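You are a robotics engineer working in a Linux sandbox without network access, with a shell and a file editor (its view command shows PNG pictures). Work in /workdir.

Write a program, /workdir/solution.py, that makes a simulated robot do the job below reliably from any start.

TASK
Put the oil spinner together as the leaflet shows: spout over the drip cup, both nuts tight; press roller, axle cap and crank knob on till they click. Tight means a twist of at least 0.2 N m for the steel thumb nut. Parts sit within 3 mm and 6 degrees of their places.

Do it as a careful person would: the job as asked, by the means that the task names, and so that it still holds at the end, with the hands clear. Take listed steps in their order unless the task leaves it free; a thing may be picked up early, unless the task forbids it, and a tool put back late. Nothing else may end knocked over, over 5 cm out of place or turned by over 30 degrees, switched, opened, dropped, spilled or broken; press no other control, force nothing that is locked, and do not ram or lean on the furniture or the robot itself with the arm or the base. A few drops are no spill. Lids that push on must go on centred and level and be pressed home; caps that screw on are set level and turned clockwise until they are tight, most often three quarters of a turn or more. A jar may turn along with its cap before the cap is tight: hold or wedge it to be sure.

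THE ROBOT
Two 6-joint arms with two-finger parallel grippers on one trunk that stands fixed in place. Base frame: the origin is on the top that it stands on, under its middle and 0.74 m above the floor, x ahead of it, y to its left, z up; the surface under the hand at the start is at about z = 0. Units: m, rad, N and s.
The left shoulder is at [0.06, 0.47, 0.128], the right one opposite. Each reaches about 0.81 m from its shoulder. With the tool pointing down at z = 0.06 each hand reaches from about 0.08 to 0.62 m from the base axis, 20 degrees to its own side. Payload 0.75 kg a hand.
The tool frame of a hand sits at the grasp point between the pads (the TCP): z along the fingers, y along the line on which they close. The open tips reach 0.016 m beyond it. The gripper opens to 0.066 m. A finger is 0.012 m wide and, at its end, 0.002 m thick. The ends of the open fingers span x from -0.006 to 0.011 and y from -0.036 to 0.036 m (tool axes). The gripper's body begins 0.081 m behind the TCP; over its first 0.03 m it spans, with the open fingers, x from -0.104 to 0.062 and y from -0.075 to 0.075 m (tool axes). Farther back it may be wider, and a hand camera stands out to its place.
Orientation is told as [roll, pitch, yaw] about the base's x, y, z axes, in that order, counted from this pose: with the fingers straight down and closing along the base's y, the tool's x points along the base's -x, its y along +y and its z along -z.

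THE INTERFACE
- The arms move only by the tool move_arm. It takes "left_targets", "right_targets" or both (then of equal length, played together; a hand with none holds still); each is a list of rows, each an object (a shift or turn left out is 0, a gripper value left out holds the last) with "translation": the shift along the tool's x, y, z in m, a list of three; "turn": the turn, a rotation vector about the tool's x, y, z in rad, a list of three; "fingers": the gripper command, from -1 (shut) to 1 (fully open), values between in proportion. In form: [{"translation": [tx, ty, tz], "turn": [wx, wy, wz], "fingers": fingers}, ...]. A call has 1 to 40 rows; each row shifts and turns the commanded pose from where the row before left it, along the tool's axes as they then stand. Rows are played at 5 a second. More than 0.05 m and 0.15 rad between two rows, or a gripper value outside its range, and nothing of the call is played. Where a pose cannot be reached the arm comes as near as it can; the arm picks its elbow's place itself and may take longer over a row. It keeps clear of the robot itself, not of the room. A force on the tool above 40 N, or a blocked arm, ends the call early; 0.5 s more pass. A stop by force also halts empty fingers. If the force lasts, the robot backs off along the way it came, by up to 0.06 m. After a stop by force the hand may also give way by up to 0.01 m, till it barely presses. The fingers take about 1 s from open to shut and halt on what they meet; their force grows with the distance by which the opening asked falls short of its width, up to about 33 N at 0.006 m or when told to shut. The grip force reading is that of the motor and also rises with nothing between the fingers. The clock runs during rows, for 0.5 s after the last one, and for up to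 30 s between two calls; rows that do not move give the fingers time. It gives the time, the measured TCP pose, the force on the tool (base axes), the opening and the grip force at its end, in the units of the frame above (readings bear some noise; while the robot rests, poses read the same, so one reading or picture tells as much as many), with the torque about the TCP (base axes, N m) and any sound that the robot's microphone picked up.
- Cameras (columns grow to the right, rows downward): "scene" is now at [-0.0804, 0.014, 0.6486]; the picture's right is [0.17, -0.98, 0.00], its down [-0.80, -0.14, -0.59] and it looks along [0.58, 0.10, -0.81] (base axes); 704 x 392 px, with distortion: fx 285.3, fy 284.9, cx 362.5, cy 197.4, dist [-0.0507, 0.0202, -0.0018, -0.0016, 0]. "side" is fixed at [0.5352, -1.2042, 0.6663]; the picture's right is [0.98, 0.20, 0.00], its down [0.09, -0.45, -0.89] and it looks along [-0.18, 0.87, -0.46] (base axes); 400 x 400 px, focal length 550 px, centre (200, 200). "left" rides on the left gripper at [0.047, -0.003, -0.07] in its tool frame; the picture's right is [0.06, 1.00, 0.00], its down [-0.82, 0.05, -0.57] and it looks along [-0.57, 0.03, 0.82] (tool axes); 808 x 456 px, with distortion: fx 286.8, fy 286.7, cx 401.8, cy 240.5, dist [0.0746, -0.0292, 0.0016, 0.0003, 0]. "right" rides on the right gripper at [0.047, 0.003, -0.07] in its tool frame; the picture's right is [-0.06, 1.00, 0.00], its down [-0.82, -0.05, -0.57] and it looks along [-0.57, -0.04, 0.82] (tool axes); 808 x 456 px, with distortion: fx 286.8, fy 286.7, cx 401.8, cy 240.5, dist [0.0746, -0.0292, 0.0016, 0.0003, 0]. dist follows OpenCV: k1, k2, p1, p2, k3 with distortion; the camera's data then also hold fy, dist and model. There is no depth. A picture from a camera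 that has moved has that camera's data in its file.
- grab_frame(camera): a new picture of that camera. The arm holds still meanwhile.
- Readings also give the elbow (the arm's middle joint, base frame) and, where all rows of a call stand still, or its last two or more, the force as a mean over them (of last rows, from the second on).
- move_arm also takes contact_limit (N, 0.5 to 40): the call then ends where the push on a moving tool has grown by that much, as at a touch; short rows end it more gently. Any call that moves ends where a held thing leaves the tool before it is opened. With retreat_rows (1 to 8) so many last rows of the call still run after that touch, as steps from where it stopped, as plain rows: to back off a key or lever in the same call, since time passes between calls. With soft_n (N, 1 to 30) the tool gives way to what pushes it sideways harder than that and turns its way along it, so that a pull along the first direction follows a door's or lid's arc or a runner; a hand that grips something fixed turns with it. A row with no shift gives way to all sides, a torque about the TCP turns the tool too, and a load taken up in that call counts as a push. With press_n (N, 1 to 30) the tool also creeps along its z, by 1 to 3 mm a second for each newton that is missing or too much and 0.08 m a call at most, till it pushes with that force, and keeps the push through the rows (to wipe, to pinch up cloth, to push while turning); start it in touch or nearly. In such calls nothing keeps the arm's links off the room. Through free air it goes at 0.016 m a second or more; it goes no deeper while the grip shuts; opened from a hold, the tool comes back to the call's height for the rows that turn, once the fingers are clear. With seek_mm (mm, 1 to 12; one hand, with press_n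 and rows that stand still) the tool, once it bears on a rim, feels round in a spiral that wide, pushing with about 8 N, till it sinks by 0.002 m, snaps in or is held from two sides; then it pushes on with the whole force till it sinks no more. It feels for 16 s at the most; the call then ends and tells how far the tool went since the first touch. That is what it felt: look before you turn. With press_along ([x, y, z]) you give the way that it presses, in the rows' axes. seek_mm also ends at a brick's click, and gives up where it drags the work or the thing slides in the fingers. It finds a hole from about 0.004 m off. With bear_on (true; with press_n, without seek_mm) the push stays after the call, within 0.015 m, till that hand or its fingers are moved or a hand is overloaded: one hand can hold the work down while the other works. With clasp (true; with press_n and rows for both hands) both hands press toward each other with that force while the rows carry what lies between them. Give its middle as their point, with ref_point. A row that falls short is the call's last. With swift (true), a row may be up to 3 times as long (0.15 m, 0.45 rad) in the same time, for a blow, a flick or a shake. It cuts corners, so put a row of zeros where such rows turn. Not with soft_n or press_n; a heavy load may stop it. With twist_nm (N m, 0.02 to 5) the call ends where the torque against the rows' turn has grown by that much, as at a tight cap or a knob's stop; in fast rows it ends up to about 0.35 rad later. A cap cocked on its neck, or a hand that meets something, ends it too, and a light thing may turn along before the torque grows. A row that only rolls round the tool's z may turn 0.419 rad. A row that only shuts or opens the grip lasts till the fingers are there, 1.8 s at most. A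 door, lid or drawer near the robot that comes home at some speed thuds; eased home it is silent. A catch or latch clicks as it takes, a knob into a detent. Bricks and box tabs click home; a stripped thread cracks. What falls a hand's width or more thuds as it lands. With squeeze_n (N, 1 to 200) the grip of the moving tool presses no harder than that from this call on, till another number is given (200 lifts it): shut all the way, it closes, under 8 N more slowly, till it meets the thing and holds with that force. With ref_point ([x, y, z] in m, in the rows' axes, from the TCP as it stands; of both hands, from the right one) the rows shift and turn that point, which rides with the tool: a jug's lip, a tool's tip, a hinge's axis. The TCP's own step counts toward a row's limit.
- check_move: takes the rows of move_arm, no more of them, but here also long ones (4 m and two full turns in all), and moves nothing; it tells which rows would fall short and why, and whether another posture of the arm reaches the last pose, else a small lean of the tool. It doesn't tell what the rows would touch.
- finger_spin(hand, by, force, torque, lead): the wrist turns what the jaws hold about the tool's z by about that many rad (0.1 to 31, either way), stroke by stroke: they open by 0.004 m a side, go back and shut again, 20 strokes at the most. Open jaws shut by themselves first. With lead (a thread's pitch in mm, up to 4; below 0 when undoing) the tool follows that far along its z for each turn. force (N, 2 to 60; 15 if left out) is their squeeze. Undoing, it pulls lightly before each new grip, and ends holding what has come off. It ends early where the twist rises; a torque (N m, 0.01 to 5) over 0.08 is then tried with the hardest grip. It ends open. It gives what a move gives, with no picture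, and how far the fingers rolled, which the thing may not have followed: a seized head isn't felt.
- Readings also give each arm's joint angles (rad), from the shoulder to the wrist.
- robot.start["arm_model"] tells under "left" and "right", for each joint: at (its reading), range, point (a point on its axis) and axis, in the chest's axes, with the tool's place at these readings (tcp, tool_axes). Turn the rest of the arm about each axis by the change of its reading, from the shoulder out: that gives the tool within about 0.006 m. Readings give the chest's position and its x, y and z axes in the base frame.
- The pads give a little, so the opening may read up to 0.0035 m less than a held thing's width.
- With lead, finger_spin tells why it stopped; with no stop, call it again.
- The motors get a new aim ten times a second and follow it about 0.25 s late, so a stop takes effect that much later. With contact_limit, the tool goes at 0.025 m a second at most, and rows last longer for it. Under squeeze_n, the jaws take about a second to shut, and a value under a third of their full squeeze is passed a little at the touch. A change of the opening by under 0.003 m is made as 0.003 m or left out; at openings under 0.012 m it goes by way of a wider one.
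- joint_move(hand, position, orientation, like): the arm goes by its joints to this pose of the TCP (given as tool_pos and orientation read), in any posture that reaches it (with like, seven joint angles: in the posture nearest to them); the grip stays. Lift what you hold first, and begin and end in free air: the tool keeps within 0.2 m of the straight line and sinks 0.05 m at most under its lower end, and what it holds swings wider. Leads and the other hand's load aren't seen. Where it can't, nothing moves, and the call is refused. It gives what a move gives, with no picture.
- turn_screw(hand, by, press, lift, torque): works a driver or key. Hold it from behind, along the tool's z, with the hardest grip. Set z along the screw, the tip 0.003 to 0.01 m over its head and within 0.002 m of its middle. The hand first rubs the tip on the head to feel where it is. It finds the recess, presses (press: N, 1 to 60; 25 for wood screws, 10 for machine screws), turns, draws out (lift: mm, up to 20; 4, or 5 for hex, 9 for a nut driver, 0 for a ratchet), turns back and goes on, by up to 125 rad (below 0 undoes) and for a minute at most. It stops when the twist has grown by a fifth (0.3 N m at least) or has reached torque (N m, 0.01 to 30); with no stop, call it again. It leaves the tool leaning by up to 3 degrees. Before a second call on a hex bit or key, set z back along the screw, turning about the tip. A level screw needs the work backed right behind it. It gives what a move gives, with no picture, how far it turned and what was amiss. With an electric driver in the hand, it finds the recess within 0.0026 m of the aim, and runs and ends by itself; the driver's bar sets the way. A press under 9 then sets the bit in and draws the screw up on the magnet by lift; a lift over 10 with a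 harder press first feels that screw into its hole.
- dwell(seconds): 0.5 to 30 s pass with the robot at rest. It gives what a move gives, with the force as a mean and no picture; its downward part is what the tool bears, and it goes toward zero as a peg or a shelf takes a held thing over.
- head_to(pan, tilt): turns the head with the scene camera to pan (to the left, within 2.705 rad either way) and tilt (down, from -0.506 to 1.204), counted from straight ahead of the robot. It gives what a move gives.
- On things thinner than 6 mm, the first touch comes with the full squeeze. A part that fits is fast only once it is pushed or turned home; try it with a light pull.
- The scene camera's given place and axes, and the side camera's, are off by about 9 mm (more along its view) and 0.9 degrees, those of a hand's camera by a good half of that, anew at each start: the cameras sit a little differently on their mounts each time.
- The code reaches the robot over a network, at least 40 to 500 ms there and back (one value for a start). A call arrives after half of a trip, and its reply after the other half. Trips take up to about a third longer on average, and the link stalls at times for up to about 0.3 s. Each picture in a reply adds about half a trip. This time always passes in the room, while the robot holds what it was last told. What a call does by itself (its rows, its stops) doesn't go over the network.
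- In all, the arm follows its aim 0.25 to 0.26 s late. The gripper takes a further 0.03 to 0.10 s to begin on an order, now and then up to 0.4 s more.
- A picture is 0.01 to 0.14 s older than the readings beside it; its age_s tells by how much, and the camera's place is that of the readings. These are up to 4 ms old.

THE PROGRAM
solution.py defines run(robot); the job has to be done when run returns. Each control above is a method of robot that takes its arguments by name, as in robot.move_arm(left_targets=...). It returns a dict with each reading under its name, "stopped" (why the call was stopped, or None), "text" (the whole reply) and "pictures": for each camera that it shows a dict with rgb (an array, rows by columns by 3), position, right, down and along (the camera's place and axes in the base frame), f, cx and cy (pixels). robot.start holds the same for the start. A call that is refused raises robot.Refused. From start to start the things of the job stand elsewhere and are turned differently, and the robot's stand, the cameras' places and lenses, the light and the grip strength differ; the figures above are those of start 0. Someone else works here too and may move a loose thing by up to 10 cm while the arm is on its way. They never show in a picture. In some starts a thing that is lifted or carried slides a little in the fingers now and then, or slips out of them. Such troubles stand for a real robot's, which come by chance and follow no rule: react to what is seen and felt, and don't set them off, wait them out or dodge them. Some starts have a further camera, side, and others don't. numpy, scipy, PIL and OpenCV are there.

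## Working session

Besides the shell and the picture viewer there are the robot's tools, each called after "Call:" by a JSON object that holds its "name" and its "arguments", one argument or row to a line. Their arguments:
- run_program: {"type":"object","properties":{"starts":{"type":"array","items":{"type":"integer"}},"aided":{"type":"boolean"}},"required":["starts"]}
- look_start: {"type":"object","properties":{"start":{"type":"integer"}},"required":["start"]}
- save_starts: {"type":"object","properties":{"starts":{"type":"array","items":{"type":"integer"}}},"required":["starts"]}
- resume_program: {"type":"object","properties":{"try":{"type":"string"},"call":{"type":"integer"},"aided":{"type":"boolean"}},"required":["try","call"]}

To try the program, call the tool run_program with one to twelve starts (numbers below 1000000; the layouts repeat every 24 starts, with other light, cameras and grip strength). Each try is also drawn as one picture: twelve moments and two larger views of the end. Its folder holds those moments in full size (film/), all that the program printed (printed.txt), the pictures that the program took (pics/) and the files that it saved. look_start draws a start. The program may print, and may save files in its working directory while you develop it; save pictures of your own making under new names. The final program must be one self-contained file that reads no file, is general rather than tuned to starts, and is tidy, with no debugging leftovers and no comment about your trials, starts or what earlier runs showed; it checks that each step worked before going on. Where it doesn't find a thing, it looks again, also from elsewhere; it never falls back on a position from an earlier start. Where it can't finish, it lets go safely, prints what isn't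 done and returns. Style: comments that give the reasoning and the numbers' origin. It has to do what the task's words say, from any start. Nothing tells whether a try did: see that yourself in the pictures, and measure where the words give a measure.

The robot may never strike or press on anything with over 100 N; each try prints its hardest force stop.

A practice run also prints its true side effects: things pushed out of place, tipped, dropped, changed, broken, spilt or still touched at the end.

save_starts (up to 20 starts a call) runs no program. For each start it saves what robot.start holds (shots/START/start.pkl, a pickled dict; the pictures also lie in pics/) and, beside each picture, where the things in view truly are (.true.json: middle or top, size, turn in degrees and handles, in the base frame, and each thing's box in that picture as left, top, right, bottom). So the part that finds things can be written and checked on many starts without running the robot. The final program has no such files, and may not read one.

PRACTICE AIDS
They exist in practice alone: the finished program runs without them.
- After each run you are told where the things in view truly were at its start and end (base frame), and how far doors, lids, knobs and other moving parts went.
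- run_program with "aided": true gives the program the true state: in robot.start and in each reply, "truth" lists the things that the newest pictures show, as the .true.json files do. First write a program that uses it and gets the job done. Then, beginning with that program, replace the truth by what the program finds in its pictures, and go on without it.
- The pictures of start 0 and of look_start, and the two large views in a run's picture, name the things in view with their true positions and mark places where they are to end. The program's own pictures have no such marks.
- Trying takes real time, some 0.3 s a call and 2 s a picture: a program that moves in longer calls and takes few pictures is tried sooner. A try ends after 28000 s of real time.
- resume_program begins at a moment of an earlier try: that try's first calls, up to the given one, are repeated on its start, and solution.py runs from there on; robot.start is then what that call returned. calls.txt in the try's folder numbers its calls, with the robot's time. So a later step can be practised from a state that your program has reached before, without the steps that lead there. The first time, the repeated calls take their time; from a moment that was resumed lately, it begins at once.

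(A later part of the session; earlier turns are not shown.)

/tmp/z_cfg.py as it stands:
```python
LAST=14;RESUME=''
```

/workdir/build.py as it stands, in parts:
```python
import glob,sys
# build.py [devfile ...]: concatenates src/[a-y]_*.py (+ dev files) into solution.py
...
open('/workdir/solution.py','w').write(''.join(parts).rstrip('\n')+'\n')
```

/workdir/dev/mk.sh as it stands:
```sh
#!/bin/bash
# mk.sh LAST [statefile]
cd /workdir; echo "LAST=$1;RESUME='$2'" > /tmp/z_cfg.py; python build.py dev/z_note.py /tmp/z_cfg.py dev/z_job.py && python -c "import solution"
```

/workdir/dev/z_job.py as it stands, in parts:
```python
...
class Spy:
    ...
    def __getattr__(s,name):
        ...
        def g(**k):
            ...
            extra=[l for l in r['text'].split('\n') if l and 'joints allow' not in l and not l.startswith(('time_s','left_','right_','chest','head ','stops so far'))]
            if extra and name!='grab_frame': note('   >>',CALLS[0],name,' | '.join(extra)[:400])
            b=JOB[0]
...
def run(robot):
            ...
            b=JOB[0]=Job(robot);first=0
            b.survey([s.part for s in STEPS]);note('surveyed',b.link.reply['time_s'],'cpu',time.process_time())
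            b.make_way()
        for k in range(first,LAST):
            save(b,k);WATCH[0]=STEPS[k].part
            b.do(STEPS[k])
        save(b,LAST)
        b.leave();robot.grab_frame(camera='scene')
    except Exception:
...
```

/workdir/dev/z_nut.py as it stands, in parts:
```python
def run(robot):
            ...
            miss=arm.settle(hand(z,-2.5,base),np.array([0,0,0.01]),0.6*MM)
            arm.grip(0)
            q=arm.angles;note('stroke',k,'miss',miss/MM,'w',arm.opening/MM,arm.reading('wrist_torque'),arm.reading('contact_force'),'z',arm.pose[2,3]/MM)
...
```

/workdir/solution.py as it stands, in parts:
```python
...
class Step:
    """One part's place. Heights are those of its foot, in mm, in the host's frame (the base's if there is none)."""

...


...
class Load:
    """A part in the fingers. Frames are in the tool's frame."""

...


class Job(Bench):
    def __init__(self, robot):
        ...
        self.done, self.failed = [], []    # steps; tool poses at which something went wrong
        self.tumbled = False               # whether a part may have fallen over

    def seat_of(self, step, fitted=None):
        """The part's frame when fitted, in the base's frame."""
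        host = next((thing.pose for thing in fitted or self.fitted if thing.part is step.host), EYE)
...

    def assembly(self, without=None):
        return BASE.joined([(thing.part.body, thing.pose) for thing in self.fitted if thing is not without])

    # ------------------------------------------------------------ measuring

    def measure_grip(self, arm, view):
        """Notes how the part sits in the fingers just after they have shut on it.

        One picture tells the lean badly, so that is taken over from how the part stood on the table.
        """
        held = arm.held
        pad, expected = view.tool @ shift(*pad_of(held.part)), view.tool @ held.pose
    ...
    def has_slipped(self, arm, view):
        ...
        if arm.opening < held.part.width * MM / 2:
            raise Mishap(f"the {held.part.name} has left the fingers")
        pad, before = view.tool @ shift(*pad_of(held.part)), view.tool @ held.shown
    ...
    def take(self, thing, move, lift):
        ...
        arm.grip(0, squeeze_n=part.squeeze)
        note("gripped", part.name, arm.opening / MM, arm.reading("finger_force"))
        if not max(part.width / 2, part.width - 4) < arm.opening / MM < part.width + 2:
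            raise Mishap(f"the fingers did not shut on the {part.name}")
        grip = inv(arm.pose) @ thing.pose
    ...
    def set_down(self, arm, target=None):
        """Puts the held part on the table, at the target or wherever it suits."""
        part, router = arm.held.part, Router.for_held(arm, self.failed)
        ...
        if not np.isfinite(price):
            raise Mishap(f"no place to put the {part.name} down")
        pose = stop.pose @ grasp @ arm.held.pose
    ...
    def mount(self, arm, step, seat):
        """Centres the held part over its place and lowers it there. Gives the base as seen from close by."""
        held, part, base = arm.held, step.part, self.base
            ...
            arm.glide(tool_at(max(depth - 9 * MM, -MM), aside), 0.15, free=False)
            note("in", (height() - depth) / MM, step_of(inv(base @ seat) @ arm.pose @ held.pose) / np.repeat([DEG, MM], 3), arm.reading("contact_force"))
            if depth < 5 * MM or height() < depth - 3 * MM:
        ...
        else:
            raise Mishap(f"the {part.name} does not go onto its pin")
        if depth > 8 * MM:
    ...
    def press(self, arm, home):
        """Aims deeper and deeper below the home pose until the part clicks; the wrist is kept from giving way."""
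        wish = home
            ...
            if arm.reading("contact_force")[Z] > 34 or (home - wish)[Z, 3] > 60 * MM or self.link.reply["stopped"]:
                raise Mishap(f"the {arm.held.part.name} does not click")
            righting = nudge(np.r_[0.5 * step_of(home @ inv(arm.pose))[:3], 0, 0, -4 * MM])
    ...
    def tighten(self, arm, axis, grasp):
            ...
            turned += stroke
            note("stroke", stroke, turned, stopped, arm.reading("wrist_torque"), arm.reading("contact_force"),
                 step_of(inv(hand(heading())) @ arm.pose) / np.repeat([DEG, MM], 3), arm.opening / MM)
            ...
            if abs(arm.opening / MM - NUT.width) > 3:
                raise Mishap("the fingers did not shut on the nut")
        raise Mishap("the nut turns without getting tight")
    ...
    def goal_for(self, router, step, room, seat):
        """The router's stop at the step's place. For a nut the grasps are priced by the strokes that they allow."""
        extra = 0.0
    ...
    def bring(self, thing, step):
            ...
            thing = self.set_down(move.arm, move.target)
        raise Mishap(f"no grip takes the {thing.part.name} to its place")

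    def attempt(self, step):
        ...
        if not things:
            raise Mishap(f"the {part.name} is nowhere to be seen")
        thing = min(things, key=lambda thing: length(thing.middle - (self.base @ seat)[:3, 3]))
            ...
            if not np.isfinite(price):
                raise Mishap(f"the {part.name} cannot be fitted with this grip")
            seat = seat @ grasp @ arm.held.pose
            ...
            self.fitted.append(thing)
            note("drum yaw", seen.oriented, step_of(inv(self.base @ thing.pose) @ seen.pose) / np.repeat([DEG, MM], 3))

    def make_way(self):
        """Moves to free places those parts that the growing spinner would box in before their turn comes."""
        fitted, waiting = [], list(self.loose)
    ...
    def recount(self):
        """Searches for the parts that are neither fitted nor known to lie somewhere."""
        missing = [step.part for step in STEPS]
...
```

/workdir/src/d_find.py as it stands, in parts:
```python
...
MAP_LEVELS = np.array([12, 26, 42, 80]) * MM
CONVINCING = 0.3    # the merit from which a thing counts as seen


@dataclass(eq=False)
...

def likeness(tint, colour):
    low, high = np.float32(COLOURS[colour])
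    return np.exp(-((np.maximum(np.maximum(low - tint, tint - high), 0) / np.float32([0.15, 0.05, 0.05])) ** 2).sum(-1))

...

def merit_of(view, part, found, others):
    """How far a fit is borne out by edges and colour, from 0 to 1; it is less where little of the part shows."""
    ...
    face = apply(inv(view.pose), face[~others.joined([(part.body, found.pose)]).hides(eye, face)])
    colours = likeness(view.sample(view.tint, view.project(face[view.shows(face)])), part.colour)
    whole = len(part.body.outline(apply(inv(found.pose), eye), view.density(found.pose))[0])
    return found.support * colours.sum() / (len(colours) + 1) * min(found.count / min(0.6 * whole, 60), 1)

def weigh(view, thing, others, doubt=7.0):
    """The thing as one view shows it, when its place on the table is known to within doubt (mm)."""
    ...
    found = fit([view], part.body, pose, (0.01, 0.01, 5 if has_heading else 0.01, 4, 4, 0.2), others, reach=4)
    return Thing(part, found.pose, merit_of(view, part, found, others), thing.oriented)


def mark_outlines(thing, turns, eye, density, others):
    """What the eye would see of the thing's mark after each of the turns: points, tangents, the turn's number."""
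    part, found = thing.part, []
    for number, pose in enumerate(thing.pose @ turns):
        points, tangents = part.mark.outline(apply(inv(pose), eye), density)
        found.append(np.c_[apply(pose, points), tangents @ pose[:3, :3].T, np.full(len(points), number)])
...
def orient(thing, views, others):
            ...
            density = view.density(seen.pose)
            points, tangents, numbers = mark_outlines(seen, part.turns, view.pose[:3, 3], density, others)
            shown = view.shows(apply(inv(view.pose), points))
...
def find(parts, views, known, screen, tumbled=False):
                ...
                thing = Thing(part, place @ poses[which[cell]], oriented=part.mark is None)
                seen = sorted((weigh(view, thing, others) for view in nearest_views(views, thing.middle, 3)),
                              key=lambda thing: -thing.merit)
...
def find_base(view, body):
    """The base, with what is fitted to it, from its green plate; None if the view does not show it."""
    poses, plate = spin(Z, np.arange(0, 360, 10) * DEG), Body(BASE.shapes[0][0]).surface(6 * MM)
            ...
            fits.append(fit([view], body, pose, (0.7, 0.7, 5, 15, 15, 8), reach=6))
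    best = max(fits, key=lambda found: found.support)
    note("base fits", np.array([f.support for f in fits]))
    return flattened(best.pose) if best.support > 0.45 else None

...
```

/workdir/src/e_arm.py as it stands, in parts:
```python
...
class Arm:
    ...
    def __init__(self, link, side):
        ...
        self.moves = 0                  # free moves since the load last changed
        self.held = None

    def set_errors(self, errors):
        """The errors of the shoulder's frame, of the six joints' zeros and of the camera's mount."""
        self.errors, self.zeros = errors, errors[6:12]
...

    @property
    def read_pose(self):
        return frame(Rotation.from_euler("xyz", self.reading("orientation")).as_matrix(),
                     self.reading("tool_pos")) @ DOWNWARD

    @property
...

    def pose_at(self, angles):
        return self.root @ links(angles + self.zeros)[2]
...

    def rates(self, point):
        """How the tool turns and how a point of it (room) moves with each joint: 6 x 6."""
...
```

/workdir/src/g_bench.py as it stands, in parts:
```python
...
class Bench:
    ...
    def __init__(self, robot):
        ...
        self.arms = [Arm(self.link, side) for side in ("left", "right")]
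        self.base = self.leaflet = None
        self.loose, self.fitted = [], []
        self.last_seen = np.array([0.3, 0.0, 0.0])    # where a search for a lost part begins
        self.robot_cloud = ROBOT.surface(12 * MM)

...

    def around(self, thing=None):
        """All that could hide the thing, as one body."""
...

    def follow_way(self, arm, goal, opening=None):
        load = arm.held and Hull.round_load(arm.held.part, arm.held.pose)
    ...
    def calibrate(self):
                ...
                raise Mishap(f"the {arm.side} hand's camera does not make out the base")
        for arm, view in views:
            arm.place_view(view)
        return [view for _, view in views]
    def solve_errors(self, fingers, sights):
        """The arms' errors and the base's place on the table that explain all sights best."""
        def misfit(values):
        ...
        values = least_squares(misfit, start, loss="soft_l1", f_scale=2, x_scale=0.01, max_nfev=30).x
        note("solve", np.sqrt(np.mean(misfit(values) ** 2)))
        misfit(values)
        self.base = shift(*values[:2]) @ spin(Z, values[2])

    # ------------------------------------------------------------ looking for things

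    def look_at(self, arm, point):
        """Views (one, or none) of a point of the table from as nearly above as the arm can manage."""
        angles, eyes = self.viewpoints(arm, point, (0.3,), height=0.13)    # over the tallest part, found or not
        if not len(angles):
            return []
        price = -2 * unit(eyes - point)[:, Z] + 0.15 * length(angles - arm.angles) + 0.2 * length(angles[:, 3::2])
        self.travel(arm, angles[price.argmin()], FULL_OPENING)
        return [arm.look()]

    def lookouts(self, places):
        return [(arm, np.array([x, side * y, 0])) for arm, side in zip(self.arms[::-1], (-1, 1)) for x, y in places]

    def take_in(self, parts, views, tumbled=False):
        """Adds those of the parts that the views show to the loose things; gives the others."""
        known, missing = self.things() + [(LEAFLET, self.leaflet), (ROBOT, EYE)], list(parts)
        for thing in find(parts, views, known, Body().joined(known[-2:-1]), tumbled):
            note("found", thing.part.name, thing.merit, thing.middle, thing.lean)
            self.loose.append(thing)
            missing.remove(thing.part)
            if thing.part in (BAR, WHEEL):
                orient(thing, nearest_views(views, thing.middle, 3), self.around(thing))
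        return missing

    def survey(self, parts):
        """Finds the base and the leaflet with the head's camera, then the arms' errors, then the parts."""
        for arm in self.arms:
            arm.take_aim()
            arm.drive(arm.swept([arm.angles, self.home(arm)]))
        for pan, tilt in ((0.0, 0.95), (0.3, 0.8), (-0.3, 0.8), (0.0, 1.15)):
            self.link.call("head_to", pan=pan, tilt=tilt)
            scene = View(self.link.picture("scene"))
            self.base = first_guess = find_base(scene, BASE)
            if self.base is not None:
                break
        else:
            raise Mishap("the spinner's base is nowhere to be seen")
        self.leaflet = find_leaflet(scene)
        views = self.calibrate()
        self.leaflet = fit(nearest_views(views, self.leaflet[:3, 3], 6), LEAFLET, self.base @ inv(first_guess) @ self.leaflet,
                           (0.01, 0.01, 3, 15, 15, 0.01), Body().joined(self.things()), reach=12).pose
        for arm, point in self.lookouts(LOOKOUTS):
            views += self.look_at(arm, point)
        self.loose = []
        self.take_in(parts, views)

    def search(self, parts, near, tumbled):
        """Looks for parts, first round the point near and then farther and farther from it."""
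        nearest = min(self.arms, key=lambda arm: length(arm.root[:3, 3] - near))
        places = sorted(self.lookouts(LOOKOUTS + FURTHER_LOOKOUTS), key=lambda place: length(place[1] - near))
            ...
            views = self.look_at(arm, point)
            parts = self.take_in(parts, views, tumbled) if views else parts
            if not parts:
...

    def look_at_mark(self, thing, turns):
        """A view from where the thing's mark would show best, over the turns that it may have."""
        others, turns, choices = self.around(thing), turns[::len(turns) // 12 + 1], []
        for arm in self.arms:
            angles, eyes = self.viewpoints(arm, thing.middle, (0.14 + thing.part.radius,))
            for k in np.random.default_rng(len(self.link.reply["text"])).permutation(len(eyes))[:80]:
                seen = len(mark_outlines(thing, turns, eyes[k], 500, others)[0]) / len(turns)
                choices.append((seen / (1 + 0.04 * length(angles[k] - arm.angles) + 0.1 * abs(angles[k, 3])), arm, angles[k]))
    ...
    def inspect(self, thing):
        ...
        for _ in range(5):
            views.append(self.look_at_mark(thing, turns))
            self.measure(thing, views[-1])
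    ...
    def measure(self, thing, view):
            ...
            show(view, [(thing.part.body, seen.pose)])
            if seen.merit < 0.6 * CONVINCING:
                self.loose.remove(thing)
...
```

```bash
cd /workdir; cp -r src /tmp/src_023; cat > src/h_job.py <<'E'
# ---------------------------------------------------------------- the job

@dataclass(eq=False)
class Step:
    """One part's place. Heights are those of its foot, in mm, in the host's frame (the base's if there is none)."""

    part: Part
    x: float
    y: float
    seat: float          # where it comes to rest
    mouth: float         # where it first needs to be centred
    clear: float         # where it is well above what it goes onto
    host: Part = None
    clicks: bool = False

    @property
    def depth(self):
        return (self.mouth - self.seat) * MM

    @property
    def lift(self):
        return (self.clear - self.seat) * MM


STEPS = [
    Step(BUSH, 0, 0, 66, 101, 121),
    Step(CUP, 0, CUP_RING, 14, 18, 75),
    Step(DRUM, 0, 0, 50, 76, 118),
    Step(BASKET, 0, 0, 76, 101, 145),
    Step(LID, 0, 0, 48.5, 96, 115, BASKET),
    Step(SLEEVE, -POST, 0, 108, 168, 188),
    Step(SLEEVE, POST, 0, 108, 168, 188),
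    Step(BAR, 0, 0, 148, 172, 191),
    Step(NUT, -POST, 0, 165.4, 168, 188),
    Step(NUT, POST, 0, 165.4, 168, 188),
    Step(WHEEL, AXLE, 0, 10, 41, 58, BAR),
    Step(ROLLER, 0, 0, 11, 24, 43, BAR, clicks=True),
    Step(CAP, AXLE, 0, 33, 41, 59, BAR, clicks=True),
    Step(KNOB, CRANK, 0, 11, 25, 45, WHEEL, clicks=True)]

HOVER = 3.5 * MM    # over a pin while the part is centred; heights are known to about 1.5 mm
# Where to try next when a part lands on its pin's top. The chamfers catch it from 2 mm off.
SEARCH = [(0, 0), (0, 0)] + [(2 * MM * np.cos(a), 2 * MM * np.sin(a)) for a in np.array([0, 180, 90, 270]) * DEG]
PITCH, BAR_TOP = 1.25 * MM, 158 * MM    # of the studs' thread; where the nuts end
# Twists in N m beyond the joints' friction: of a nut that meets the bar, of a tight one, and the most to give it.
SNUG, TIGHT, FIRM = 0.12, 0.21, 0.3
ATTEMPTS = 7


@dataclass(eq=False)
class Load:
    """A part in the fingers. Frames are in the tool's frame."""

    part: Part
    pose: np.ndarray
    shown: np.ndarray = None    # the pose that fits its picture best, which is off a little but shows any slip
    support: float = 0.0        # of that fit


class Job(Bench):
    def __init__(self, robot):
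        super().__init__(robot)
        self.failed = []        # tool poses at which something went wrong
        self.wrench = None      # the arm and the grasp that turn the latest nut

    def seat_of(self, step, fitted=None):
        """The part's frame when fitted, in the base's frame."""
        host = next((thing.pose for thing in fitted or self.fitted if thing.part is step.host), EYE)
        return host @ shift(step.x * MM, step.y * MM, step.seat * MM)

    def nearest(self, things, step, seat):
        return min((thing for thing in things if thing.part is step.part), default=None,
                   key=lambda thing: length(thing.middle - (self.base @ seat)[:3, 3]))

    # ------------------------------------------------------------ measuring

    def measure_grip(self, arm, view):
        """Notes how the part sits in the fingers just after they have shut on it.

        One picture tells the lean of a small part badly, so that is taken over from how it stood on the table.
        The drum's thin wall rights itself between the pads, but the drum is large enough to show its lean.
        """
        held = arm.held
        pad, expected = view.tool @ shift(*pad_of(held.part)), view.tool @ held.pose
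        spread = (2, 1, 2, 0.5, 0.5, 0.5) if held.part is DRUM else (0.2, 0.3, 0.5, 1.5, 0.7, 0.5)
        found = fit([view], held.part.body, expected, spread, reach=12 if held.part is DRUM else 9, pivot=pad)
        free = fit([view], held.part.body, found.pose, (3, 6, 3, 3, 1, 3), reach=4, pivot=pad)
        note("grip", held.part.name, found.support, found.count, step_of(inv(pad) @ found.pose @ inv(expected) @ pad) / np.repeat([DEG, MM], 3),
             "free", free.support, step_of(inv(pad) @ free.pose @ inv(found.pose) @ pad) / np.repeat([DEG, MM], 3))
        show(view, [(held.part.body, found.pose)])
        held.pose, held.shown, held.support = inv(view.tool) @ found.pose, inv(view.tool) @ free.pose, free.support

    def track_load(self, arm, view):
        """Brings the held part's pose up to date if it has slid in the fingers; gives the angle that it turned."""
        held, body = arm.held, arm.held.part.body
        if arm.has_lost_load:
            raise Mishap(f"the {held.part.name} has left the fingers")
        pad, before = view.tool @ shift(*pad_of(held.part)), view.tool @ held.shown
        now = fit([view], body, before, (3, 6, 3, 3, 1, 3), reach=6, pivot=pad)
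        if now.support < 0.8 * held.support:
            lean, x, z = grid(span(-18, 18, 3) * DEG, span(-4.5, 4.5, 1.5) * MM, span(-3, 11, 1) * MM)
            slid = view.best_motion(body, before, pad @ shift(x, 0, z) @ spin(Y, lean) @ inv(pad))
            other = fit([view], body, slid, (3, 3, 3, 2, 1, 2), reach=4, pivot=pad)
            note("   wide", now.support, other.support, step_of(inv(pad) @ other.pose @ inv(before) @ pad) / np.repeat([DEG, MM], 3))
            now = other if other.support > now.support + 0.12 else now
        points, pixels, normals = view.outline(body, before)
        moved = ((view.project(apply(inv(view.pose) @ now.pose @ inv(before), points)) - pixels) * normals).sum(1)
        note("slip?", held.part.name, now.support, np.sqrt(np.mean(moved ** 2)), step_of(inv(pad) @ now.pose @ inv(before) @ pad) / np.repeat([DEG, MM], 3), arm.opening / MM)
        if np.mean(moved ** 2) < 1.5 ** 2:    # pixels; the fit wanders by less when only the background changes
            return 0.0
        note("SLIPPED")
        slide = inv(view.tool) @ now.pose @ inv(held.shown)
        held.pose, held.shown, held.support = slide @ held.pose, slide @ held.shown, now.support
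        return length(step_of(slide)[:3])

    def measure_wheel(self, view, base, screen):
        """The wheel turns freely, so its crank pin is looked for anew."""
        wheel = next(thing for thing in self.fitted if thing.part is WHEEL)
        seen = Thing(WHEEL, base @ wheel.pose)
        orient(seen, [view], screen.joined([(self.assembly(wheel), base)]))
        note("wheel", seen.oriented, step_of(inv(base @ wheel.pose) @ seen.pose) / np.repeat([DEG, MM], 3))
        if seen.oriented:
            wheel.pose = inv(base) @ seen.pose

    def sight_fitted(self, view, step):
        """The latest fitted part as the view shows it: in its seat or higher up its pin. And how much higher."""
        thing = self.fitted[-1]
        base = self.measure_base(view, self.base, Body().joined([(step.part.body, self.base @ thing.pose)]), thing)
        seat, others = base @ thing.pose, Body().joined([(self.assembly(thing), base)])
        pose = view.best_motion(step.part.body, seat, shift(z=span(-2 * MM, step.depth + 10 * MM, 0.5 * MM)), others)
        found = fit([view], step.part.body, pose, (1, 1, 0.01, 0.7, 0.7, 3), others, reach=4)
        seen = Thing(step.part, found.pose, merit_of(view, step.part, found, others, LENIENT))
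        note("seated", step.part.name, seen.merit, found.support, found.count, step_of(inv(seat) @ found.pose) / np.repeat([DEG, MM], 3))
        show(view, [(step.part.body, found.pose), (self.assembly(thing), base)])
        return seen, (inv(seat) @ found.pose)[Z, 3]

    # ------------------------------------------------------------ taking and putting down

    def take(self, thing, move, lift):
        arm, part = move.arm, thing.part
        self.approach(arm, thing.pose @ move.grasp, lift, open_for(part))
        self.measure(thing, arm.look())
        arm.glide(thing.pose @ move.grasp)
        self.measure(thing, arm.look())
        arm.settle(thing.pose @ move.grasp, pad_of(part), 1.5 * MM)
        arm.grip(0, squeeze_n=part.squeeze)
        note("gripped", part.name, arm.opening / MM, arm.reading("finger_force"))
        if not max(part.width / 2, part.width - 4) < arm.opening / MM < part.width + 2:
            raise Mishap(f"the fingers did not shut on the {part.name}")
        grip = inv(arm.pose) @ thing.pose
        self.loose.remove(thing)
        arm.held, arm.moves = Load(part, shift(y=-apply(grip @ move.grasp, pad_of(part))[Y]) @ grip), 0
        self.measure_grip(arm, arm.look())
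        arm.withdraw()

    def let_go(self, arm):
        arm.grip(open_for(arm.held.part))
        arm.held, arm.moves = None, 0
        arm.withdraw()

    def set_down(self, arm, target=None):
        """Puts the held part on the table, at the target or wherever it suits."""
        part, router = arm.held.part, Router.for_held(arm, self.failed)
        stop, grasp, price = router.cheapest_of([router.stop(target, self.room())] if target is not None else [])
        if not np.isfinite(price):
            stop, grasp, price = router.cheapest_of(router.spots(self.room(), part.rests))
        if not np.isfinite(price):
            raise Mishap(f"no place to put the {part.name} down")
        pose = stop.pose @ grasp @ arm.held.pose
        self.approach(arm, pose @ inv(arm.held.pose), stop.lift)
        self.track_load(arm, arm.look())
        arm.glide(shift(z=4 * MM) @ pose @ inv(arm.held.pose))
        arm.glide(shift(z=-1.5 * MM) @ pose @ inv(arm.held.pose), 0.2, free=False)
        self.loose.append(Thing(part, pose))
        self.let_go(arm)
        self.measure(self.loose[-1], arm.look())
        return self.loose[-1]

    def bring(self, thing, step):
        """Gets the thing into a hand that can fit it; gives the last move."""
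        for _ in range(4):
            if not thing.oriented:
                self.inspect(thing)
            room, router = self.room(thing), Router.for_loose(self.arms, thing, self.failed)
            start = router.stop(thing.pose, room)
            move = router.first_move(start, self.goal_for(router, step, room, self.base @ self.seat_of(step)))
            if move is None:
                break
            note("move", thing.part.name, move.arm.side, move.final, np.arctan2(-(thing.pose @ move.grasp)[Z, X], -(thing.pose @ move.grasp)[Z, Z]) / DEG)
            self.take(thing, move, start.lift)
            if move.final:
                return move
            thing = self.set_down(move.arm, move.target)
        raise Mishap(f"no grip takes the {thing.part.name} to its place")

    def goal_for(self, router, step, room, seat):
        """The router's stop at the step's place. For a nut the grasps are priced by the strokes that they allow."""
        extra = 0.0
        if step.part is NUT:
            arcs = np.array([[-np.diff(free_arc(arm, room, seat, grasp, open_for(NUT)))[0] if 0 <= tilt < 50 * DEG else 0.0
                              for grasp, tilt in zip(router.grasps[0], TILTS)] for arm in self.arms])
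            extra = np.where(arcs > 0.7, 40 / (arcs + 0.01) + 25 * (TILTS != 0), np.inf)[:, None]
            extra -= extra.min()
        return router.stop(seat, room, step.lift, extra)

    def make_way(self):
        """Moves to free places those parts that the growing spinner would box in before their turn comes."""
        fitted, waiting = [], list(self.loose)
        for step in STEPS:
            seat = self.seat_of(step, fitted)
            thing = self.nearest(waiting, step, seat)
            if thing:
                waiting.remove(thing)
                spinner = [(BASE, self.base)] + [(other.part.body, self.base @ other.pose) for other in fitted]
                router = Router.for_loose(self.arms, thing, self.failed)
                later = self.room(things=spinner + [(other.part.body, other.pose) for other in waiting])
                price = router.cheapest_of([router.stop(thing.pose, later)])[2]
                note("later", thing.part.name, price)
                if price > 4 and router.cheapest_of([router.stop(thing.pose, self.room(thing))])[2] < price - 1:
                    if not thing.oriented and thing.lean:
                        self.inspect(thing)
                    start = router.stop(thing.pose, self.room(thing))
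                    goal = router.stop(self.base @ seat, self.room(things=spinner + self.things(thing)[1:]), step.lift)
                    move = router.first_move(start, goal, direct=False)
                    if move:
                        self.take(thing, move, start.lift)
                        waiting.append(self.set_down(move.arm, move.target))
                        waiting[-1].oriented = thing.oriented
            fitted.append(Thing(step.part, seat))

    # ------------------------------------------------------------ fitting

    def mount(self, arm, step, heading):
        """Centres the held part over its place and lowers it there. Gives the base as seen from close by."""
        held, part, base = arm.held, step.part, self.base

        def seat():
            return base @ self.seat_of(step) @ spin(Z, heading)

        def tool_at(height, aside=(0, 0)):
            return seat() @ shift(*aside, height) @ inv(held.pose)

        def height():
            return (inv(seat()) @ arm.pose @ held.pose)[Z, 3]

        def measure():
            view = arm.look()
            if self.track_load(arm, view) > 8 * DEG:    # more than the way in was planned for
                raise Mishap(f"the {part.name} has turned in the fingers")
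            screen = Body().joined([(part.body, view.tool @ held.pose)])
            found = self.measure_base(view, base, screen)
            if step.host is WHEEL:
                self.measure_wheel(view, found, screen)
            show(view, [(part.body, view.tool @ held.pose), (self.assembly(), found)])
            note("   off", step_of(inv(found @ self.seat_of(step) @ spin(Z, heading)) @ view.tool @ held.pose) / np.repeat([DEG, MM], 3))
            return found

        self.approach(arm, tool_at(0), step.lift)
        base = measure()
        if base is self.base and self.spot_moved_base() is not None:    # the hand's camera did not make it out
            raise Mishap("the base has been moved")
        for aside in SEARCH:
            arm.glide(tool_at(step.depth + HOVER, aside), 0.3)
            base = measure()
            miss = arm.settle(tool_at(step.depth + HOVER, aside), held.pose[:3, 3], 0.7 * MM, (2 if part.is_round else 0.3) * DEG)
            note("settled", miss / MM, (height() - step.depth) / MM)
            arm.glide(tool_at(max(step.depth - 9 * MM, -MM), aside), 0.15, free=False)
            note("in", (height() - step.depth) / MM, step_of(inv(seat()) @ arm.pose @ held.pose) / np.repeat([DEG, MM], 3), arm.reading("contact_force"))
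            if step.depth < 5 * MM or height() < step.depth - 3 * MM:
                break
            note("BLOCKED")
            measure()
            arm.glide(tool_at(step.depth + 3 * HOVER), 0.3)
        else:
            raise Mishap(f"the {part.name} does not go onto its pin")
        if step.depth > 8 * MM:
            arm.glide(tool_at(0), 0.2, free=False)
            note("down", step_of(inv(seat()) @ arm.pose @ held.pose) / np.repeat([DEG, MM], 3), arm.reading("contact_force"))
        # The fork leaves the spout two degrees either way, and holds it 13 mm up if it lands on a prong.
        for turn in np.array([3, -3, 6, -6, 9, -9]) * DEG:
            if part is DRUM and height() > 6.5 * MM:
                note("FORK", turn / DEG)
                arm.glide(tool_at(18 * MM), 0.3, free=False)
                heading = turn
                arm.glide(tool_at(18 * MM), 0.2, free=False)
                arm.glide(tool_at(0), 0.2, free=False)
        if step.clicks:
            self.press(arm, tool_at(0))
        if arm.has_lost_load and part is not NUT:
            note("LOST ON PIN")
        return base

    def press(self, arm, home):
        """Aims deeper and deeper below the home pose until the part clicks; the wrist is kept from giving way."""
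        wish = home
        while "snap" not in self.link.heard:
            if arm.reading("contact_force")[Z] > 34 or (home - wish)[Z, 3] > 60 * MM or self.link.reply["stopped"]:
                raise Mishap(f"the {arm.held.part.name} does not click")
            righting = nudge(np.r_[0.5 * step_of(home @ inv(arm.pose))[:3], 0, 0, -4 * MM])
            wish = about(apply(wish @ arm.held.pose, (0, 0, 0)), righting) @ wish
            arm.drive(arm.solve(wish)[0], free=False)
            note("press", (home - wish)[Z, 3] / MM, step_of(inv(home @ arm.held.pose) @ arm.pose @ arm.held.pose) / np.repeat([DEG, MM], 3), arm.reading("contact_force"))
        arm.drive(arm.solve(home)[0], free=False)

    def tighten(self, base=None):
        """Screws the latest nut down in strokes. The base is given if the fingers are on the nut already."""
        (arm, grasp), nut, opening = self.wrench, self.fitted[-1], open_for(NUT)
        upright = grasp[Z, Z] < -0.999
        high, low = free_arc(arm, self.room(nut), self.base @ nut.pose, grasp, opening)

        def hand(heading, rise=0.0):
            return base @ nut.pose @ spin(Z, heading) @ shift(z=rise) @ grasp

        def heading():
            return low - 0.2 + (yaw_of(inv(base @ nut.pose) @ arm.pose @ inv(grasp)) - low + 0.2) % (2 * np.pi)

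        def swing(end, rate, rise=0.0):
            start = heading()
            path = arm.solve(hand(start + eased(int(abs(end - start) / rate) + 2) * (end - start), rise))[0]
            if upright:    # only the last joint has to move
                path = np.c_[np.tile(arm.angles[:5], (len(path), 1)), path[:, 5]]
            return path

        def turns_left():
            return (nut.pose[Z, 3] - BAR_TOP) / PITCH

        def regrip(room_needed):
            arm.grip(opening)
            if heading() - low < room_needed and upright:
                arm.drive(swing(high, 0.4))
            elif heading() - low < room_needed:
                arm.drive(np.vstack([arm.straight(hand(heading(), 18 * MM)), swing(high, 0.13, 18 * MM)]))
                arm.glide(hand(high), 0.3)
            miss = arm.settle(hand(min(heading(), high)), pad_of(NUT), 0.7 * MM, 4 * DEG)
            arm.grip(0, squeeze_n=NUT.squeeze)
            note("   regrip", miss / MM, arm.opening / MM)
            if abs(arm.opening / MM - NUT.width) > 3:
                raise Mishap("the fingers did not shut on the nut")

        def stroke(end, rate, twist):
            """Whether the nut took the twist."""
            start = heading()
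            stopped = arm.drive(swing(end, rate), free=False, twist_nm=twist)["stopped"] or ""
            nut.pose[Z, 3] = max(nut.pose[Z, 3] - (start - heading()) / (2 * np.pi) * PITCH, BAR_TOP)
            note("stroke", twist, start - heading(), turns_left(), stopped[:50], arm.reading("wrist_torque"), arm.reading("contact_force"),
                 step_of(inv(hand(heading())) @ arm.pose) / np.repeat([DEG, MM], 3), arm.opening / MM)
            return "torque" in stopped

        if base is None:
            base = self.base
            self.approach(arm, hand(high), STEPS[len(self.fitted) - 1].lift, opening)
            base = self.measure_base(arm.look(), base)
            arm.glide(hand(high), 0.3)
            regrip(0)
        arm.held = None
        # The thread may catch up to two turns late.
        for _ in range(int((turns_left() + 2) * 2 * np.pi / (high - low)) + 6):
            # A stop comes a quarter of a second late, so the last turn is made slowly. The pads slip over a
            # seated nut at little more than the twist that is asked, and then it rolls out of them. So the last
            # strokes are short: one of its twelve flats and a little more.
            if stroke(low, 0.4 if upright and turns_left() > 1.8 else 0.11, SNUG):
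                regrip(0.6)
                if stroke(heading() - 0.6, 0.1, TIGHT) and turns_left() < 1:
                    regrip(0.6)
                    stroke(heading() - 0.55, 0.1, FIRM)
                    arm.grip(opening)
                    return arm.withdraw()
            regrip(0.7 * (high - low))
        raise Mishap("the nut does not get tight")

    def place(self, step):
        """Fetches the step's part and puts it in its place; a nut is screwed down, too."""
        part, seat = step.part, self.base @ self.seat_of(step)
        self.recount()
        thing = self.nearest(self.loose, step, self.seat_of(step))
        if thing is None:
            raise Mishap(f"the {part.name} is nowhere to be seen")
        move = self.bring(thing, step)
        arm, heading = move.arm, 0.0
        if part is NUT:
            self.wrench = arm, spin(Z, -yaw_of(move.grasp @ DOWNWARD)) @ move.grasp
            heading = free_arc(arm, self.room(), seat, self.wrench[1], open_for(NUT))[0] - yaw_of(move.grasp @ DOWNWARD)
        elif part.is_round:
            router = Router.for_held(arm, self.failed)
            _, grasp, price = router.cheapest_of([router.stop(seat, self.room(), step.lift)])
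            if not np.isfinite(price):
                raise Mishap(f"the {part.name} cannot be fitted with this grip")
            heading = yaw_of(grasp @ arm.held.pose)
        self.link.heard = ""
        base = self.mount(arm, step, heading)
        self.fitted.append(Thing(part, self.seat_of(step)))
        if part is NUT:
            self.tighten(base)
        else:
            self.let_go(arm)
        return arm

    def check(self, step, view=None):
        """Makes sure that the part sits in its place; else it counts as a loose one again."""
        thing, sights = self.fitted[-1], []
        placed = Thing(step.part, self.base @ thing.pose)
        for _ in range(3):
            view = view or self.look_closely(placed, step.part.body, EYE[None], self.around(thing))
            sights.append(self.sight_fitted(view, step))
            seen, rise = sights[-1]
            if seen.merit > 0.8 * CONVINCING and rise < 3.5 * MM:    # heights are seen to about 2.5 mm
                break
            view = None
        else:
            note("NOT SEATED")
            self.fitted.pop()
            seen, rise = max(sights, key=lambda sight: sight[0].merit)
            if seen.merit > CONVINCING:
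                self.loose.append(seen)
            self.last_seen, self.tumbled = seen.middle, True
            raise Mishap(f"the {step.part.name} does not sit in its place")
        if step.part is DRUM:
            view = self.look_closely(placed, DRUM.mark, EYE[None], self.around(thing))
            orient(placed, [view], self.around(thing))
            note("drum yaw", placed.oriented, step_of(inv(self.base @ thing.pose) @ placed.pose) / np.repeat([DEG, MM], 3))
            if placed.oriented and abs(yaw_of(inv(self.base) @ placed.pose)) > 12 * DEG:    # beside the fork
                self.fitted.pop()
                self.loose.append(placed)
                raise Mishap("the spout is not over the cup")

    def do(self, step):
        """Does the step, or what is left of it."""
        view = None
        if len(self.fitted) == STEPS.index(step):
            view = self.place(step).look()
        elif step.part is NUT:
            self.tighten()
        self.check(step, view)

    # ------------------------------------------------------------ when things go wrong

    def recount(self):
        """Searches for the parts that are neither fitted nor known to lie somewhere."""
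        missing = [step.part for step in STEPS]
        for thing in self.loose + self.fitted:
            missing.remove(thing.part)
        if missing:
            self.search(missing)

    def recover(self):
        """Gets both hands empty and up in the free air, and makes sure where the base is."""
        for arm in self.arms:
            if arm.has_lost_load:
                self.last_seen, self.tumbled, arm.held = arm.pose[:3, 3], True, None
            if arm.errand:
                self.failed.append(arm.errand[0])
                if not arm.held:
                    arm.grip(min(max(arm.opening + 2 * PLAY, 40 * MM), FULL_OPENING))
                arm.withdraw(free=False)
        if self.head is not None:
            self.follow_base()
        for arm in self.arms:
            if arm.held:
                thing = self.set_down(arm)
                thing.oriented = thing.part.mark is None

    def persist(self, action, *arguments):
        for attempt in range(ATTEMPTS):
            try:
                if attempt:
                    self.recover()
                return action(*arguments)
            except Mishap as mishap:
                print(f"Trouble: {mishap}.")
                note("MISHAP", mishap)
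        raise Mishap(f"it went wrong {ATTEMPTS} times")

E
python - <<'E'
import re
def sub(f,a,b,n=1):
    s=open(f).read();assert s.count(a)>=1,(f,a);open(f,'w').write(s.replace(a,b) if n==0 else s.replace(a,b,n))
f='src/e_arm.py'
sub(f,"""        self.held = None

""","""        self.held = None
        self.errand = None              # while the hand is down among things: its goal, and how far it came down

""")
sub(f,"""    def pose_at(self, angles):""","""    @property
    def has_lost_load(self):
        return self.held is not None and self.opening < self.held.part.width * MM / 2

    def pose_at(self, angles):""")
sub(f,"""    def rates(self, point):""","""    def withdraw(self, **options):
        \"\"\"Goes straight up to the height from which the errand began.\"\"\"
        goal, lift = self.errand
        self.glide(shift(z=max(goal[Z, 3] + lift - self.pose[Z, 3], 0)) @ self.pose, **options)
        self.errand = None

    def rates(self, point):""")
f='src/d_find.py'
sub(f,"""CONVINCING = 0.3    # the merit from which a thing counts as seen
""","""CONVINCING = 0.3    # the merit from which a thing counts as seen
LENIENT = 3.5       # how much more the colour of a thing that is expected may differ: shadows and reflections
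""")
sub(f,"""def likeness(tint, colour):
    low, high = np.float32(COLOURS[colour])
    return np.exp(-((np.maximum(np.maximum(low - tint, tint - high), 0) / np.float32([0.15, 0.05, 0.05])) ** 2).sum(-1))""",
"""def likeness(tint, colour, slack=1.0):
    low, high = np.float32(COLOURS[colour])
    beyond = np.maximum(np.maximum(low - tint, tint - high), 0)
    return np.exp(-((beyond / np.float32([0.15, 0.05, 0.05]) / slack) ** 2).sum(-1))""")
sub(f,"def merit_of(view, part, found, others):","def merit_of(view, part, found, others, slack):")
sub(f,"part.colour)\n    whole","part.colour, slack)\n    whole")
sub(f,"def weigh(view, thing, others, doubt=7.0):","def weigh(view, thing, others, doubt, slack=LENIENT):")
sub(f,"merit_of(view, part, found, others), thing.oriented)","merit_of(view, part, found, others, slack), thing.oriented)")
sub(f,"weigh(view, thing, others) for view","weigh(view, thing, others, 7, 1) for view")
sub(f,'''def mark_outlines(thing, turns, eye, density, others):
    """What the eye would see of the thing's mark after each of the turns: points, tangents, the turn's number."""
    part, found = thing.part, []
    for number, pose in enumerate(thing.pose @ turns):
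        points, tangents = part.mark.outline(''','''def mark_outlines(thing, mark, turns, eye, density, others):
    """What the eye would see of the thing's mark after each of the turns: points, tangents, the turn's number."""
    part, found = thing.part, []
    for number, pose in enumerate(thing.pose @ turns):
        points, tangents = mark.outline(''')
sub(f,"mark_outlines(seen, part.turns,","mark_outlines(seen, part.mark, part.turns,")
sub(f,'''"""The base, with what is fitted to it, from its green plate; None if the view does not show it."""''','''"""The best fit of the base, with what is fitted to it, to a green plate in the view."""''')
sub(f,'''    best = max(fits, key=lambda found: found.support)
    note("base fits", np.array([f.support for f in fits]))
    return flattened(best.pose) if best.support > 0.45 else None''','''    note("base fits", np.array([f.support for f in fits]))
    return max(fits, key=lambda found: found.support)''')
f='src/g_bench.py'
sub(f,"""        self.base = self.leaflet = None
""","""        self.base = self.leaflet = None
        self.head = None    # where the head's camera truly is, once the survey is over
""")
sub(f,"""        self.robot_cloud""","""        self.tumbled = False                          # whether a part may have fallen over
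        self.robot_cloud""")
sub(f,'''    def around(self, thing=None):''','''    def assembly(self, without=None):
        """The base and what is fitted to it, as one body."""
        return BASE.joined([(thing.part.body, thing.pose) for thing in self.fitted if thing is not without])

    def around(self, thing=None):''')
sub(f,'''    def follow_way(self''','''    def approach(self, arm, goal, lift, opening=None):
        """Takes the hand to a place straight above the goal."""
        self.travel(arm, arm.solve(shift(z=lift) @ goal)[0], opening)
        arm.errand = goal, lift

    def go_home(self):
        for arm in self.arms:
            self.follow_way(arm, self.home(arm))

    def follow_way(self''')
sub(f,"""        for arm, view in views:
            arm.place_view(view)""","""        if self.solve_errors(fingers, sights) > 1.6:    # twice the usual
            raise Mishap("the sights of the base do not agree")
        for arm, view in views:
            arm.place_view(view)""")
sub(f,'''that explain all sights best."""''','''that explain all sights best; gives the misfit."""''')
sub(f,"""        note("solve", np.sqrt(np.mean(misfit(values) ** 2)))
        misfit(values)
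        self.base = shift(*values[:2]) @ spin(Z, values[2])
""","""        self.base = shift(*values[:2]) @ spin(Z, values[2])
        note("solve", np.sqrt(np.mean(misfit(values) ** 2)))
        return np.sqrt(np.mean(misfit(values) ** 2))

    # ------------------------------------------------------------ keeping track of the base

    def measure_base(self, view, expected, screen=None, without=None):
        \"\"\"The base as this view has it, which takes in what is left of the arm's errors; or else as expected.\"\"\"
        body = self.assembly(without)
        found = fit([view], body, expected, (0.3, 0.3, 1, 2, 2, 1), screen, reach=6)
        if found.support < 0.45 and found.count > 100:    # it slides on the table if a hand pushes it
            x, y, yaw = grid(*[span(-10, 10, 1.5) * MM] * 2, span(-4, 4, 1) * DEG)
            pose = view.best_motion(body, expected, about(expected[:3, 3], shift(x, y) @ spin(Z, yaw)), screen)
            other = fit([view], body, pose, (0.3, 0.3, 1, 2, 2, 1), screen, reach=4)
            note("   wide base", found.support, other.support)
            if other.support > max(found.support + 0.15, 0.45):
                found, self.base = other, flattened(other.pose)
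        note("base", found.support, found.count, step_of(inv(expected) @ found.pose) / np.repeat([DEG, MM], 3))
        return found.pose if found.support > 0.35 and found.count > 100 else expected

    def spot_moved_base(self):
        \"\"\"The base as the head's camera sees it, if that is not where it was.\"\"\"
        scene = View(self.link.picture("scene"))
        scene.pose = self.head
        here = fit([scene], self.assembly(), self.base, (0.1, 0.1, 0.5, 1.5, 1.5, 1), reach=2)
        there = here if here.support > 0.55 else find_base(scene, self.assembly())
        note("spot", here.support, there.support)
        return flattened(there.pose) if there.support > max(here.support + 0.15, 0.3) else None

    def follow_base(self):
        \"\"\"Finds the base again if it has been moved: roughly with the head's camera, finely with a hand's.\"\"\"
        moved = self.spot_moved_base()
        if moved is not None:
            self.base = moved
            arm = next((arm for arm in self.arms if not arm.held))
            for view in self.look_at(arm, apply(moved, (0, -0.03, 0.04)), 0.25):
                self.base = flattened(self.measure_base(view, moved))
""")
sub(f,'''    def look_at(self, arm, point):
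        """Views (one, or none) of a point of the table from as nearly above as the arm can manage."""
        angles, eyes = self.viewpoints(arm, point, (0.3,), height=0.13)    # over the tallest part, found or not''',
'''    def look_at(self, arm, point, height=0.13):
        """Views (one, or none) of a point from as nearly above as may be, with the hand over the tallest part."""
        angles, eyes = self.viewpoints(arm, point, (0.3,), height)''')
sub(f,"def take_in(self, parts, views, tumbled=False):","def take_in(self, parts, views):")
sub(f,"known[-2:-1]), tumbled):","known[-2:-1]), self.tumbled):")
sub(f,"if thing.part in (BAR, WHEEL):","if thing.part in (BAR, WHEEL, ROLLER, CAP) and thing.lean == UPRIGHT:    # marks that show from above")
sub(f,"""            self.base = first_guess = find_base(scene, BASE)
            if self.base is not None:
                break
        else:
            raise Mishap("the spinner's base is nowhere to be seen")
        self.leaflet = find_leaflet(scene)
        views = self.calibrate()
        self.leaflet = fit(nearest_views(views, self.leaflet[:3, 3], 6), LEAFLET, self.base @ inv(first_guess) @ self.leaflet,
""","""            found = find_base(scene, BASE)
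            if found.support > 0.45:
                break
        else:
            raise Mishap("the spinner's base is nowhere to be seen")
        self.base, self.leaflet, self.loose = flattened(found.pose), find_leaflet(scene), []
        views = self.calibrate()
        leaflet = self.base @ inv(flattened(found.pose)) @ self.leaflet
        self.leaflet = fit(nearest_views(views, leaflet[:3, 3], 6), LEAFLET, leaflet,
""")
sub(f,"""        self.loose = []
        self.take_in(parts, views)
""","""        self.take_in(parts, views)
        self.head = self.base @ inv(found.pose) @ scene.pose
""")
sub(f,'''    def search(self, parts, near, tumbled):
        """Looks for parts, first round the point near and then farther and farther from it."""
''','''    def search(self, parts):
        """Looks for parts, first where one was last seen and then farther and farther from there."""
        near = self.last_seen
''')
sub(f,"self.take_in(parts, views, tumbled) if","self.take_in(parts, views) if")
sub(f,'''    def look_at_mark(self, thing, turns):
        """A view from where the thing's mark would show best, over the turns that it may have."""
        others, turns, choices = self.around(thing), turns[::len(turns) // 12 + 1], []''','''    def look_closely(self, thing, mark, turns, others):
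        """A view from where a mark on the thing would show best, over the turns that it may have."""
        turns, choices = turns[::len(turns) // 12 + 1], []''')
sub(f,"np.random.default_rng(len(self.link.reply[\"text\"])).permutation","self.random.permutation")
sub(f,"""        self.robot_cloud =""","""        self.random = np.random.default_rng(0)
        self.robot_cloud =""")
sub(f,"mark_outlines(thing, turns, eyes[k]","mark_outlines(thing, mark, turns, eyes[k]")
sub(f,"self.look_at_mark(thing, turns))","self.look_closely(thing, thing.part.mark, turns, self.around(thing)))")
sub(f,"if seen.merit < 0.6 * CONVINCING:","if seen.merit < 0.7 * CONVINCING:")
f='dev/z_job.py'
sub(f,"b.survey([s.part for s in STEPS])","b.persist(b.survey,[s.part for s in STEPS])")
sub(f,"b.make_way()","b.persist(b.make_way)")
sub(f,"b.do(STEPS[k])","b.persist(b.do,STEPS[k])")
sub(f,"b.leave()","b.go_home()")
sub(f,"' | '.join(extra)[:400]","' | '.join(extra).replace('; the commanded pose is now the measured one','')[:300]")
E
dev/mk.sh 14; python -m pyflakes solution.py 2>/dev/null | head
```

```text
(no output)
```

```bash
cd /workdir; cat > /tmp/ed.py <<'E'
def sub(f,a,b,n=1):
    f='/workdir/'+f
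    s=open(f).read();assert s.count(a)>=1,(f,a);open(f,'w').write(s.replace(a,b) if n==0 else s.replace(a,b,n))
E
python - <<'E'
import sys;sys.path.insert(0,'/tmp')
from ed import sub
f='src/h_job.py'
sub(f,"""        base = self.mount(arm, step, heading)
        self.fitted.append(Thing(part, self.seat_of(step)))
""","""        try:
            base = self.mount(arm, step, heading)
        except Mishap:
            if arm.errand and arm.has_lost_load:    # it may have dropped onto its pin; the check will tell
                self.fitted.append(Thing(part, self.seat_of(step)))
            raise
        self.fitted.append(Thing(part, self.seat_of(step)))
""")
sub(f,"""        view = None
        if len(self.fitted) == STEPS.index(step):
            view = self.place(step).look()
        elif step.part is NUT:
            self.tighten()
        self.check(step, view)
""","""        if len(self.fitted) > STEPS.index(step):
            self.check(step)
            if step.part is NUT:
                return self.check(step, self.tighten().look())
            if not step.clicks or "snap" in self.link.heard:
                return None
            self.loose.append(Thing(step.part, self.base @ self.fitted.pop().pose))
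        return self.check(step, self.place(step).look())
""")
sub(f,"""                    return arm.withdraw()
""","""                    arm.withdraw()
                    return arm
""")
sub(f,"arm.grip(0, squeeze_n=NUT.squeeze)","arm.grip(0)")
sub(f,"""        high, low = free_arc(arm, self.room(nut), self.base @ nut.pose, grasp, opening)
""","""        high, low = free_arc(arm, self.room(nut), self.base @ nut.pose, grasp, opening)
        if high - low < 0.6:
            raise Mishap("there is no room to turn the nut")
""")
sub(f,"""        if arm.has_lost_load and part is not NUT:
            note("LOST ON PIN")
""","")
sub(f,"""            start = router.stop(thing.pose, room)
            move = router.first_move(start, self.goal_for(router, step, room, self.base @ self.seat_of(step)))
""","""            seat = self.base @ self.seat_of(step)
            aside, rise = length((thing.pose - seat)[:2, 3]), (thing.pose - seat)[Z, 3]
            start = router.stop(thing.pose, room, max(lift_for(step.part), step.lift - rise) if aside < 5 * MM else None)
            move = router.first_move(start, self.goal_for(router, step, room, seat))
""")
sub(f,"""        if self.head is not None:
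            self.follow_base()
""","""        if self.base is not None:
            self.go_home()
        if self.head is not None:
            self.follow_base()
""")
f='src/g_bench.py'
sub(f,"""            arm = next((arm for arm in self.arms if not arm.held))
            for view in self.look_at(arm, apply(moved, (0, -0.03, 0.04)), 0.25):
                self.base = flattened(self.measure_base(view, moved))
""","""            for arm in self.arms:
                for view in [] if arm.held else self.look_at(arm, apply(moved, (0, -0.03, 0.04)), 0.25):
                    self.base = flattened(self.measure_base(view, self.base))
""")
sub(f,"""        for arm in self.arms:
            arm.take_aim()
            arm.drive(arm.swept([arm.angles, self.home(arm)]))
        for pan""","""        for arm in self.arms if self.base is None else []:    # at the start the hands are high above everything
            arm.take_aim()
            arm.drive(arm.swept([arm.angles, self.home(arm)]))
        for pan""")
E
dev/mk.sh 14; cat > dev/sum.sh <<'E'
#!/bin/bash
# sum.sh run-dirs: the remarkable lines of each log
for d in "$@"; do echo "## $d $(grep '==== step' $d/log.txt | tail -1)"; awk '/==== step/{st=$3} /MISHAP|BLOCKED|SLIPPED|FORK|NOT SEATED|wide|Traceback|Error|   >>/ && !/torque grew|heard/ {print "  s" st ": " substr($0,1,170)}' $d/log.txt; done
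E
chmod +x dev/sum.sh
```

```text
(no output)
```

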